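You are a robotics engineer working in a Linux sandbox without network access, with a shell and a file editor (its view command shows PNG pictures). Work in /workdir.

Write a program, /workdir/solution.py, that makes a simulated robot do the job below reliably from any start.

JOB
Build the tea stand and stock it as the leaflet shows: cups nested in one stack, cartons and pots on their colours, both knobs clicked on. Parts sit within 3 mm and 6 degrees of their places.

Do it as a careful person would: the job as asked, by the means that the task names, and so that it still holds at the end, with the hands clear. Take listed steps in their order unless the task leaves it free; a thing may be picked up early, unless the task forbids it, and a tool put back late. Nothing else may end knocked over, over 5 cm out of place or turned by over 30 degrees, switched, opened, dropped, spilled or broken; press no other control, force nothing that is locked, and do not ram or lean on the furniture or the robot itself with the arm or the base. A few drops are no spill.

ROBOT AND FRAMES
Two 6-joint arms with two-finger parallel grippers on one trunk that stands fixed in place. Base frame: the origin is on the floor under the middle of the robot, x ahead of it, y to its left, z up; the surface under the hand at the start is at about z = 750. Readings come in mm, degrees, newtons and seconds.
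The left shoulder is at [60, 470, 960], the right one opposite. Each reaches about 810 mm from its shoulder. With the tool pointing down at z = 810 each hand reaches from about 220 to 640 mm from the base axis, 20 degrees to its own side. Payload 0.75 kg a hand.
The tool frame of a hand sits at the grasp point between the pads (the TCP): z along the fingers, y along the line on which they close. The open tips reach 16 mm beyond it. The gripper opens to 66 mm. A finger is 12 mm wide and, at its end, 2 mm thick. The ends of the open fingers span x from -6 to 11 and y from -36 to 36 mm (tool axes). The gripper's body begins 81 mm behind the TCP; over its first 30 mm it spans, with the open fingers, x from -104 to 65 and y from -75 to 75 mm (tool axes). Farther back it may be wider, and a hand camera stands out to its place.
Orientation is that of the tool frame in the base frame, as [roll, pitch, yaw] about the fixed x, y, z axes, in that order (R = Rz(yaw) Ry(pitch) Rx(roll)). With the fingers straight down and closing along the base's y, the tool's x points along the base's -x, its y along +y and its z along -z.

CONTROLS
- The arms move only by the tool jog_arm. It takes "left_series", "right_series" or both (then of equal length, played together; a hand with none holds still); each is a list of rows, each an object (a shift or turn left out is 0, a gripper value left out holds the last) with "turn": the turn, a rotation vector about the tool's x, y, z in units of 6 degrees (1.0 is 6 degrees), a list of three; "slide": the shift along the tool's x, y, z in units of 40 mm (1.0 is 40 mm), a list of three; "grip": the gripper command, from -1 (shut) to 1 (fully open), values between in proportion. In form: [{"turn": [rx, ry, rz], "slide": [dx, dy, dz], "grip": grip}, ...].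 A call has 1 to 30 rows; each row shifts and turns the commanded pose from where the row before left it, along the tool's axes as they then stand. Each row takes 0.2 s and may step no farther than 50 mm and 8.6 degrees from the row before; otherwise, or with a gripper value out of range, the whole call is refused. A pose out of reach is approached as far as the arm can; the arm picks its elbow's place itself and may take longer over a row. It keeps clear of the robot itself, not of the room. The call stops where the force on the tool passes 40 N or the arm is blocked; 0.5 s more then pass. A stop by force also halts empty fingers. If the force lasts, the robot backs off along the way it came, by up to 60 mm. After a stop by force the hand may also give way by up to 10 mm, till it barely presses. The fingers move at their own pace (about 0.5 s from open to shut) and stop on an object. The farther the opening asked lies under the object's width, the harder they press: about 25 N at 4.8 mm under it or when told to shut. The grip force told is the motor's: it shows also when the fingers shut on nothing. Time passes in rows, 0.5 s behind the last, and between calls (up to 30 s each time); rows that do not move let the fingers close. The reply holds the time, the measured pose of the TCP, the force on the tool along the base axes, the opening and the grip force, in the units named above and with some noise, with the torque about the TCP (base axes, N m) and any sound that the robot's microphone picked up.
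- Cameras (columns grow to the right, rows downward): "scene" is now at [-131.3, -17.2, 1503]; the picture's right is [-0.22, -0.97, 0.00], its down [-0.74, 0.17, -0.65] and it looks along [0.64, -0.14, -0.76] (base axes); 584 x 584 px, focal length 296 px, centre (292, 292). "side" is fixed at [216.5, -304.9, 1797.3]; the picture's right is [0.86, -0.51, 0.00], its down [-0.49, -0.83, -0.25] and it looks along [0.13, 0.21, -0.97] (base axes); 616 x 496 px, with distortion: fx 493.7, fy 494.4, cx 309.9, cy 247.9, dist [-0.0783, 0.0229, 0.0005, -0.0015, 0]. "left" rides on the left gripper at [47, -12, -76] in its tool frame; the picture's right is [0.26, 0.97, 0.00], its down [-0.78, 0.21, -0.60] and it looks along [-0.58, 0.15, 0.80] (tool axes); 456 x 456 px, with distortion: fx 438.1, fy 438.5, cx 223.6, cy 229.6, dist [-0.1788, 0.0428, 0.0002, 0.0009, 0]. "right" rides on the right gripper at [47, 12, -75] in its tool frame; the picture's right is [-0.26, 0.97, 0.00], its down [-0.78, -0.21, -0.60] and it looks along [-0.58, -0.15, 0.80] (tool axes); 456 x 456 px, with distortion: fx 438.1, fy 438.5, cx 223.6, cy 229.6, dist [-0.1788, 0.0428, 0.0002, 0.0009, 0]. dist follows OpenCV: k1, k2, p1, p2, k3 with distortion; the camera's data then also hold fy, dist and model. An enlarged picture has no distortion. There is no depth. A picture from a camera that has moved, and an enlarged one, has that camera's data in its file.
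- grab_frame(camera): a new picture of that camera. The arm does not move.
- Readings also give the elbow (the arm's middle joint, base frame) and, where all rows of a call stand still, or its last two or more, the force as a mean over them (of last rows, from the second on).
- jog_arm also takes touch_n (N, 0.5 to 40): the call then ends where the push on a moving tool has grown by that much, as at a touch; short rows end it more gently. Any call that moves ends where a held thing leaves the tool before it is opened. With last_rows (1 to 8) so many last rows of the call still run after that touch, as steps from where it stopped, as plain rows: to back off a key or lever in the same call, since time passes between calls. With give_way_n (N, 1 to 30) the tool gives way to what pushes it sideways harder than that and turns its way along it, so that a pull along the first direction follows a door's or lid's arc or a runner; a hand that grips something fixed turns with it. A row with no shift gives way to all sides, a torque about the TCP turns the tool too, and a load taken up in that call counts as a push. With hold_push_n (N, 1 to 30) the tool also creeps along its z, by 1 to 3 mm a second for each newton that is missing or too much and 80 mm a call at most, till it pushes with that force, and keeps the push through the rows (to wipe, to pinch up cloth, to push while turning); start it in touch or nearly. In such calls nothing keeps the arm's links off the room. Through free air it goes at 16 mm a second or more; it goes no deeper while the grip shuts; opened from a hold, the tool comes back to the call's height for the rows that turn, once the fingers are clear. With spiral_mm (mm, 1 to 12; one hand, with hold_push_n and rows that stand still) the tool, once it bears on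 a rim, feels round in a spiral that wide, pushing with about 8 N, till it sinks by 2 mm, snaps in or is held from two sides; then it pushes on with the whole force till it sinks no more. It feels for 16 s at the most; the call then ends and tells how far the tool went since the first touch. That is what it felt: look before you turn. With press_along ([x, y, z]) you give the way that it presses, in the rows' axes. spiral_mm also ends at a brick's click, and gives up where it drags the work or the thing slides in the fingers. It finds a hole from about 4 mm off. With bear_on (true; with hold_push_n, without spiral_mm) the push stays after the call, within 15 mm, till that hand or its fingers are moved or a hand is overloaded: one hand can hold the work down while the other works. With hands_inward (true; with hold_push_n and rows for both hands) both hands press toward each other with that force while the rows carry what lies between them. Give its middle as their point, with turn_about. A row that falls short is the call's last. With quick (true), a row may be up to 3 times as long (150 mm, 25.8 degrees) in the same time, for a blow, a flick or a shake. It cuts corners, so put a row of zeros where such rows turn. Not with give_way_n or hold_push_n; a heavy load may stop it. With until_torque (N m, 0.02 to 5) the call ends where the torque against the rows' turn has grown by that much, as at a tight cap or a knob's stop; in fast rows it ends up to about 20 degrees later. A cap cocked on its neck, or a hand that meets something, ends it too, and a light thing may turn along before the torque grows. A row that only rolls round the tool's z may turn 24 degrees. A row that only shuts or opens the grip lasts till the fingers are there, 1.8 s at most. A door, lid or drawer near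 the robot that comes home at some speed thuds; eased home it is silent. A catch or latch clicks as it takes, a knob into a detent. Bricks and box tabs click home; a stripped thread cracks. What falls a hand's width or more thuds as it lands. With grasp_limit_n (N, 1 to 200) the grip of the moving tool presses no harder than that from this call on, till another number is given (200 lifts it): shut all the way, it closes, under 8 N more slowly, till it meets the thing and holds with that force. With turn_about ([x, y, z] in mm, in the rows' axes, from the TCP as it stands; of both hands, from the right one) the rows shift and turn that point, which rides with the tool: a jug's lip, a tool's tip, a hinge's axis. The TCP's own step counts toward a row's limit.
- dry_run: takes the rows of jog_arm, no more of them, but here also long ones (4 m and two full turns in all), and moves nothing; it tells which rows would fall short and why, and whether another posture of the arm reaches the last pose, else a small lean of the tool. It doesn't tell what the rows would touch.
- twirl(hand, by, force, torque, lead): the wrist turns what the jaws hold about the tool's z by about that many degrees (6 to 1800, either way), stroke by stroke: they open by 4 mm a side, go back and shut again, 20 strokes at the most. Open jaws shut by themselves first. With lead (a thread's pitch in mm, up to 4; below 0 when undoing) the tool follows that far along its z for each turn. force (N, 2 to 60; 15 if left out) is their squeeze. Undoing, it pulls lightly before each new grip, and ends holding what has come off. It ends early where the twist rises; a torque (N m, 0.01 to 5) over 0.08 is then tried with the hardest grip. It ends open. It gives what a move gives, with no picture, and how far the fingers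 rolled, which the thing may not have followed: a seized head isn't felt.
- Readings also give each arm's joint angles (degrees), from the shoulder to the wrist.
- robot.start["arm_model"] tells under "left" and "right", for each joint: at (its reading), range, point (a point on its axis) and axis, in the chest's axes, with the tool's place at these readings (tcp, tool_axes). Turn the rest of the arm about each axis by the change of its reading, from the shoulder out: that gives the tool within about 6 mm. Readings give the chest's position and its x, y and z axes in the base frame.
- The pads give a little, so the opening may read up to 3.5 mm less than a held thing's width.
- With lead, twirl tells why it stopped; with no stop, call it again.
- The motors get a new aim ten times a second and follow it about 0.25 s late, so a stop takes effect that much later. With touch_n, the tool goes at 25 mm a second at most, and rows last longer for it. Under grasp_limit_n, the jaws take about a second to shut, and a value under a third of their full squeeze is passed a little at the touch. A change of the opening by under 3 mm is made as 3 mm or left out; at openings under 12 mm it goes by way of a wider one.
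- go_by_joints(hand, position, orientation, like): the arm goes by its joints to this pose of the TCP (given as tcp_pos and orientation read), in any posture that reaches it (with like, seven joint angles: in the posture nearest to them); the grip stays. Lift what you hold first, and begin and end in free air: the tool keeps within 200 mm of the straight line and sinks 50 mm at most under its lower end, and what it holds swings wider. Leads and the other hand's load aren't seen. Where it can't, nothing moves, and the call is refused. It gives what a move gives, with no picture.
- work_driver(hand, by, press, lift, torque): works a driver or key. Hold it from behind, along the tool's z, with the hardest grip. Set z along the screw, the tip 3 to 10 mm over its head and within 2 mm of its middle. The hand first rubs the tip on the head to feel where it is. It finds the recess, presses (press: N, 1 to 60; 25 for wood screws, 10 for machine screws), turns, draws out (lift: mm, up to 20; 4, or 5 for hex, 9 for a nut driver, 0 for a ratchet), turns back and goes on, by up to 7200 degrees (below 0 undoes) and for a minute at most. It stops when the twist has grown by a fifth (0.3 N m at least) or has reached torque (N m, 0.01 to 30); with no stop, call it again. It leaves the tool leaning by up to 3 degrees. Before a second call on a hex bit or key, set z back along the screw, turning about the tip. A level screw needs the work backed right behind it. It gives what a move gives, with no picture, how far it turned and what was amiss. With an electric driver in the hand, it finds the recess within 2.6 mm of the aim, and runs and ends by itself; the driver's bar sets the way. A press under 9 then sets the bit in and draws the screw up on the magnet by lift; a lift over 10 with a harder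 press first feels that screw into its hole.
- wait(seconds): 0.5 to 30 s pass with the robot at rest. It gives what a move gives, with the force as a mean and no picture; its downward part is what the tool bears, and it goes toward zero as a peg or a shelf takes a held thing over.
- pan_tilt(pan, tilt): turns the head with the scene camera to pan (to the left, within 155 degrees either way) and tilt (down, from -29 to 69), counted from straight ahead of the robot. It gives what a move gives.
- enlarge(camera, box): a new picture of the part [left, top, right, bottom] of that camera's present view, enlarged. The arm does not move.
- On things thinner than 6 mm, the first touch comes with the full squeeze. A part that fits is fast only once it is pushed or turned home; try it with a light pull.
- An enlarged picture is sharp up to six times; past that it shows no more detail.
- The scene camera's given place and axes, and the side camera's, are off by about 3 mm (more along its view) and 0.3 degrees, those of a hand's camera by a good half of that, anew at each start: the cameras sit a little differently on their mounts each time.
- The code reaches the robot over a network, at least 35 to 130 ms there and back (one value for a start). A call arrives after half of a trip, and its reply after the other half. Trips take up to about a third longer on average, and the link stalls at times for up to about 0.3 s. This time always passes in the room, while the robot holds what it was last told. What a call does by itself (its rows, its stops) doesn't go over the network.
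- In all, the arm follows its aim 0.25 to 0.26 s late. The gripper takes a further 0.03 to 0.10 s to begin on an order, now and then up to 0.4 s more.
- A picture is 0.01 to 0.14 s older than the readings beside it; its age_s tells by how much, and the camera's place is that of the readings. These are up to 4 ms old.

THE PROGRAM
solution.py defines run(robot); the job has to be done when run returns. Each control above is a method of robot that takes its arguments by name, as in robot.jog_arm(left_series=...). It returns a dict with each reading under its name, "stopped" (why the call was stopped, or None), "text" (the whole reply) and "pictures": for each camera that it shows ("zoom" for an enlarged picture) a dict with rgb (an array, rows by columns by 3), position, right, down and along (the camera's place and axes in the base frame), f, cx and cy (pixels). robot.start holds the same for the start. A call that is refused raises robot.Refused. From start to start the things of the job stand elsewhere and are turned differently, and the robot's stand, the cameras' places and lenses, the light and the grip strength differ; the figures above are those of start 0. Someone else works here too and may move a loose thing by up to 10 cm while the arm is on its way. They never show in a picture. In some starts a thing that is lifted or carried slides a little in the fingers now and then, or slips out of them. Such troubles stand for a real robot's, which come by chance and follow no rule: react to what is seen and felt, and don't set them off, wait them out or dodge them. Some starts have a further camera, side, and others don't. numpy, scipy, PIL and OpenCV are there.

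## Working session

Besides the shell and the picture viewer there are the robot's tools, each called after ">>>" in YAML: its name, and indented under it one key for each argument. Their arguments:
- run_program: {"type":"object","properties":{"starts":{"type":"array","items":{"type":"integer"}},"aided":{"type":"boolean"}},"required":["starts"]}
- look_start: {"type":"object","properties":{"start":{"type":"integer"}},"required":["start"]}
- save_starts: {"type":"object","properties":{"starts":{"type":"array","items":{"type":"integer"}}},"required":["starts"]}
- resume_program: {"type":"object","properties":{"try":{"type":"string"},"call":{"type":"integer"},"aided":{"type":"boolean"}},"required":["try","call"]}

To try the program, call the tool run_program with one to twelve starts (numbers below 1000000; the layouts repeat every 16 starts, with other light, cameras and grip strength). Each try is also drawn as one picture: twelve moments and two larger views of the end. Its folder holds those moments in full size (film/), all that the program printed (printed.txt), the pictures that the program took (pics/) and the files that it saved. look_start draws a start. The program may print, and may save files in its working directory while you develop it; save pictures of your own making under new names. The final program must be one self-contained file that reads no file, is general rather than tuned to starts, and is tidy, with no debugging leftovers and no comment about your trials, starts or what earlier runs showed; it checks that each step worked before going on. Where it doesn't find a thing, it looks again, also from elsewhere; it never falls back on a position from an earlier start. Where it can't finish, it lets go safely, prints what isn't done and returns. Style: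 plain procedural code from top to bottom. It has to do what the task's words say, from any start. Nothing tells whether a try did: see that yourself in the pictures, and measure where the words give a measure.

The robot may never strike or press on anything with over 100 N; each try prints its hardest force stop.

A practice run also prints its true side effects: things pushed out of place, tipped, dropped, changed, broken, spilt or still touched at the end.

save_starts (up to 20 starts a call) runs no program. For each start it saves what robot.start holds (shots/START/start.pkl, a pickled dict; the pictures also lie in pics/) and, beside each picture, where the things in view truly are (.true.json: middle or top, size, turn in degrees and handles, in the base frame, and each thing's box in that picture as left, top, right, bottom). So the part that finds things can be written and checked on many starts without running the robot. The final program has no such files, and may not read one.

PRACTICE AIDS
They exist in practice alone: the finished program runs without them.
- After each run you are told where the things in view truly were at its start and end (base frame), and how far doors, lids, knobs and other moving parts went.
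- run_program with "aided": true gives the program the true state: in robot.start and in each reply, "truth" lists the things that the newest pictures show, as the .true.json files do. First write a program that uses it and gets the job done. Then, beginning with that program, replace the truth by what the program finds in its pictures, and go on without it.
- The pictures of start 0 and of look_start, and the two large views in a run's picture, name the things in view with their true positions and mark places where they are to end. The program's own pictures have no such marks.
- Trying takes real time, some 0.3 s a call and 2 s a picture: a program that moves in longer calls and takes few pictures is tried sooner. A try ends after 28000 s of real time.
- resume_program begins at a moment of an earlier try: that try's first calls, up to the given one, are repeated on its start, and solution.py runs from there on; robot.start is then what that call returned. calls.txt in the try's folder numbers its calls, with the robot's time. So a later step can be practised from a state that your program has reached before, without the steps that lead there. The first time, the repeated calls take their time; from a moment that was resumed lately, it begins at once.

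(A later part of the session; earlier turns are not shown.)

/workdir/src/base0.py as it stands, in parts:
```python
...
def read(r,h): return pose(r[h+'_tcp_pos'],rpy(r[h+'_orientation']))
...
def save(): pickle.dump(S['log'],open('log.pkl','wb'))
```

View /workdir/tmp/a.png

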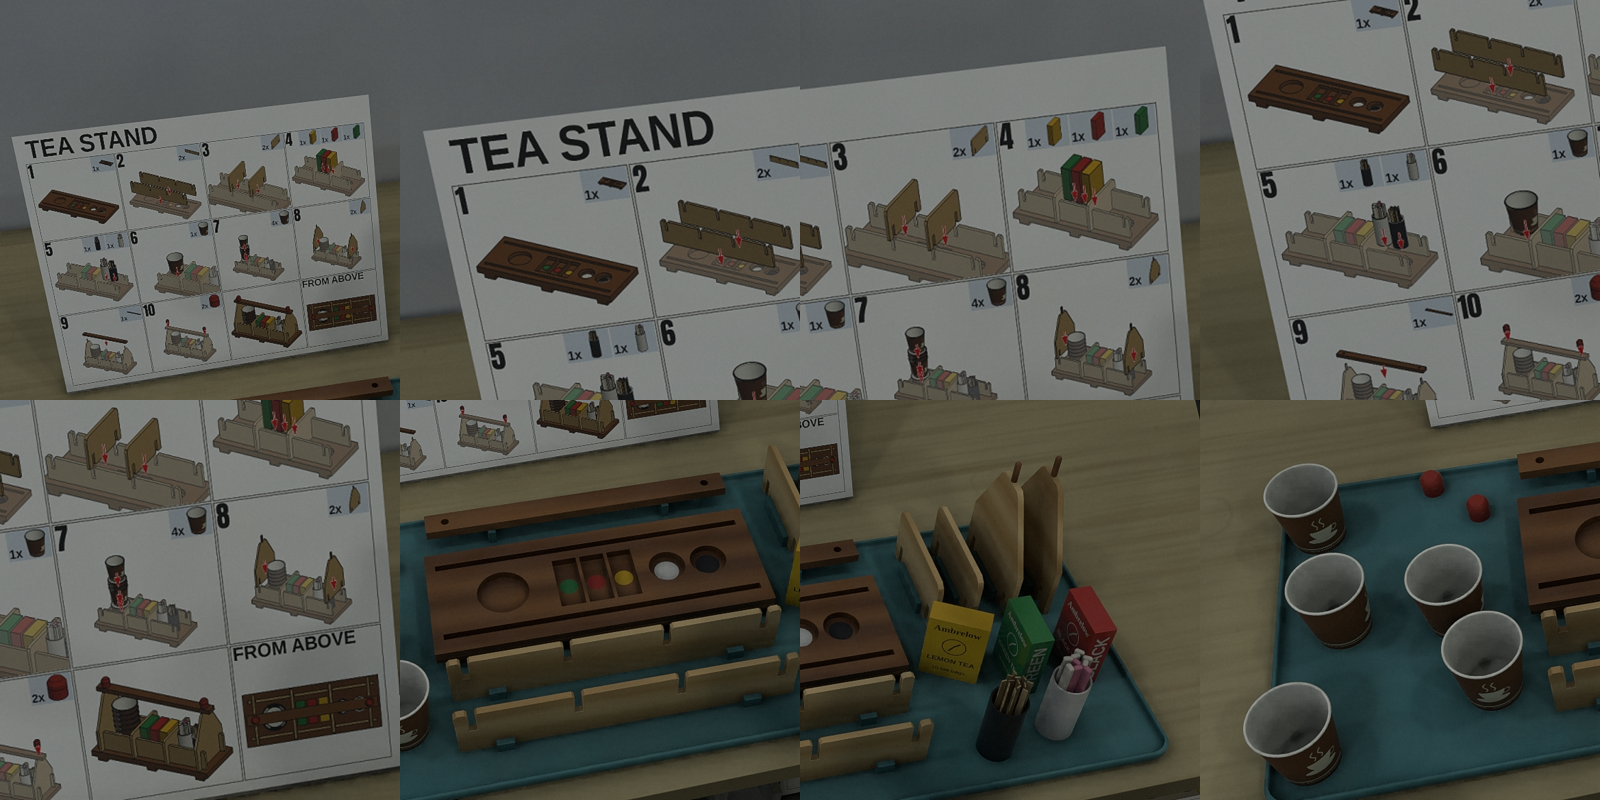

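```bash
cd /workdir; ls runs/015_start0/pics; python -c "
from PIL import Image
import glob, numpy as np
W=Image.new('RGB',(1600,1000))
for k in range(16):
    d=glob.glob('runs/01[56]_start%d'%k)[0]
    f=sorted(glob.glob(d+'/pics/*zoom.png'))[1]
    m=np.array(Image.open(f).convert('RGB')).astype(float); m=np.clip(m*230/np.percentile(m,98),0,255).astype('uint8')
    W.paste(Image.fromarray(m[100:465]).resize((400,250)),(k%4*400,k//4*250))
W.save('tmp/a.png')
"
```

```text
000_left.json
000_left.png
000_right.json
000_right.png
000_scene.json
000_scene.png
000_side.json
000_side.png
004_scene.json
004_scene.png
005_zoom.json
005_zoom.png
006_zoom.json
006_zoom.png
007_zoom.json
007_zoom.pngTraceback (most recent call last):
  File "<string>", line 7, in <module>
    f=sorted(glob.glob(d+'/pics/*zoom.png'))[1]
      ~~~~~~~~~~~~~~~~~~~~~~~~~~~~~~~~~~~~~~^^^
IndexError: list index out of range
```

View /workdir/tmp/a.png

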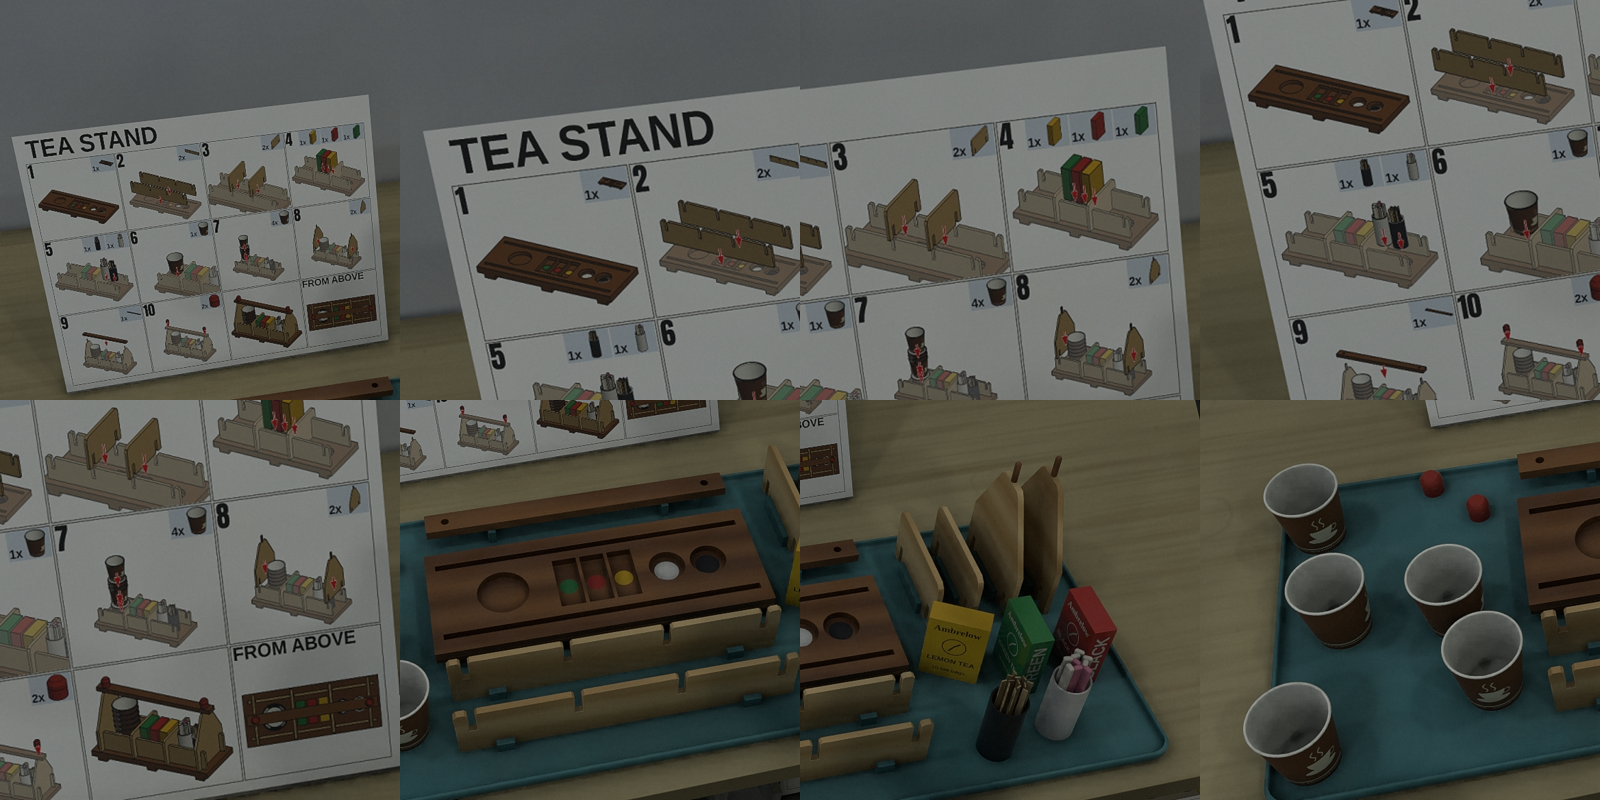

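```bash
cd /workdir; python -c "
from PIL import Image
import glob, numpy as np
W=Image.new('RGB',(1600,1000))
for k in range(16):
    d=glob.glob('runs/01[56]_start%d'%k)[0]
    f=sorted(glob.glob(d+'/pics/*zoom.png'))
    if len(f)<2: print(k,f,open(d+'/printed.txt').read()[-300:] if glob.glob(d+'/printed.txt') else glob.glob(d+'/*')); continue
    m=np.array(Image.open(f[1]).convert('RGB')).astype(float); m=np.clip(m*230/np.percentile(m,98),0,255).astype('uint8')
    W.paste(Image.fromarray(m[100:465]).resize((400,250)),(k%4*400,k//4*250))
W.save('tmp/a.png')
" && echo ok
```

```text
12 [] t_link.py", line 74, in <module>
  File "solution.py", line 1016, in run
    wide=take('scene'); T=tray_in(wide); print(T[:3,3],yaw_of(T))
                                               ~^^^^^^
TypeError: 'NoneType' object is not subscriptable

ok
```

View /workdir/tmp/a.png

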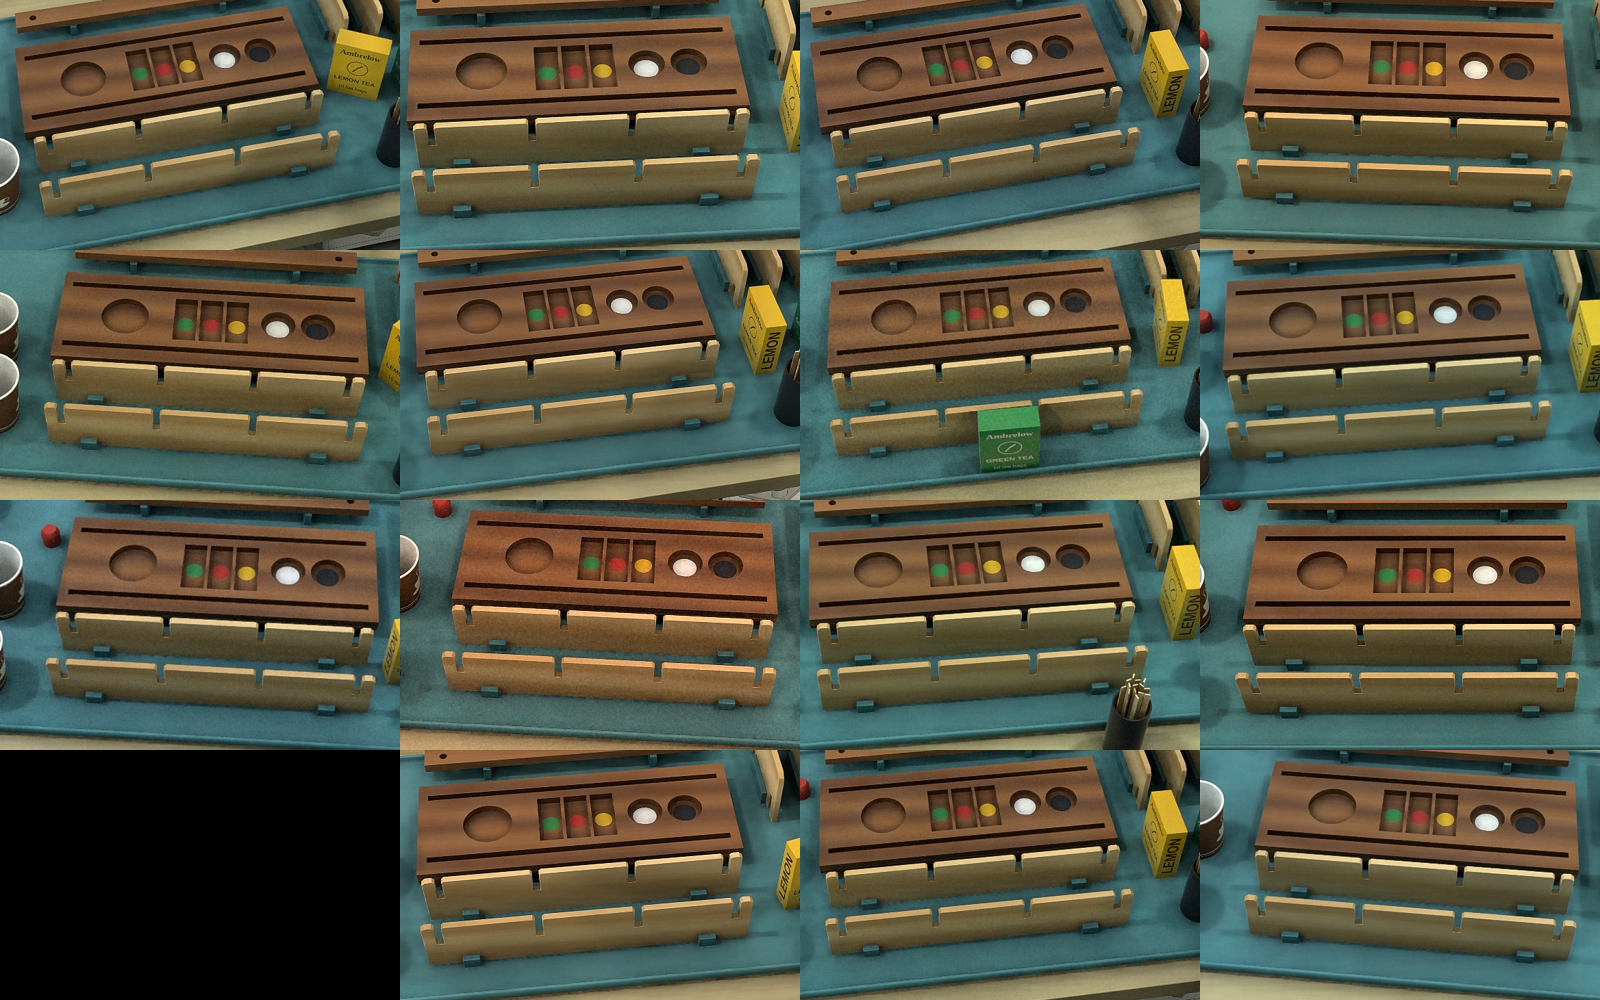

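```bash
cd /workdir; python -c "
from PIL import Image
import glob, numpy as np
W=Image.new('RGB',(1500,600))
for k,f in enumerate(['064_zoom','065_zoom','053_zoom']):
    m=np.array(Image.open('runs/018_start0/pics/%s.png'%f).convert('RGB')).astype(float); m=np.clip(m*250/np.percentile(m,98),0,255).astype('uint8')
    W.paste(Image.fromarray(m).resize((500,500)),(k*500,0))
W.save('tmp/a.png')
" && echo ok; cat runs/018_start0/calls.txt | sed -n 44,48p | cut -c1-300
```

```text
ok
44 91.8 s grab_frame
45 94.4 s jog_arm
46 95.6 s jog_arm
47 97.0 s jog_arm
48 103.5 s jog_arm
```

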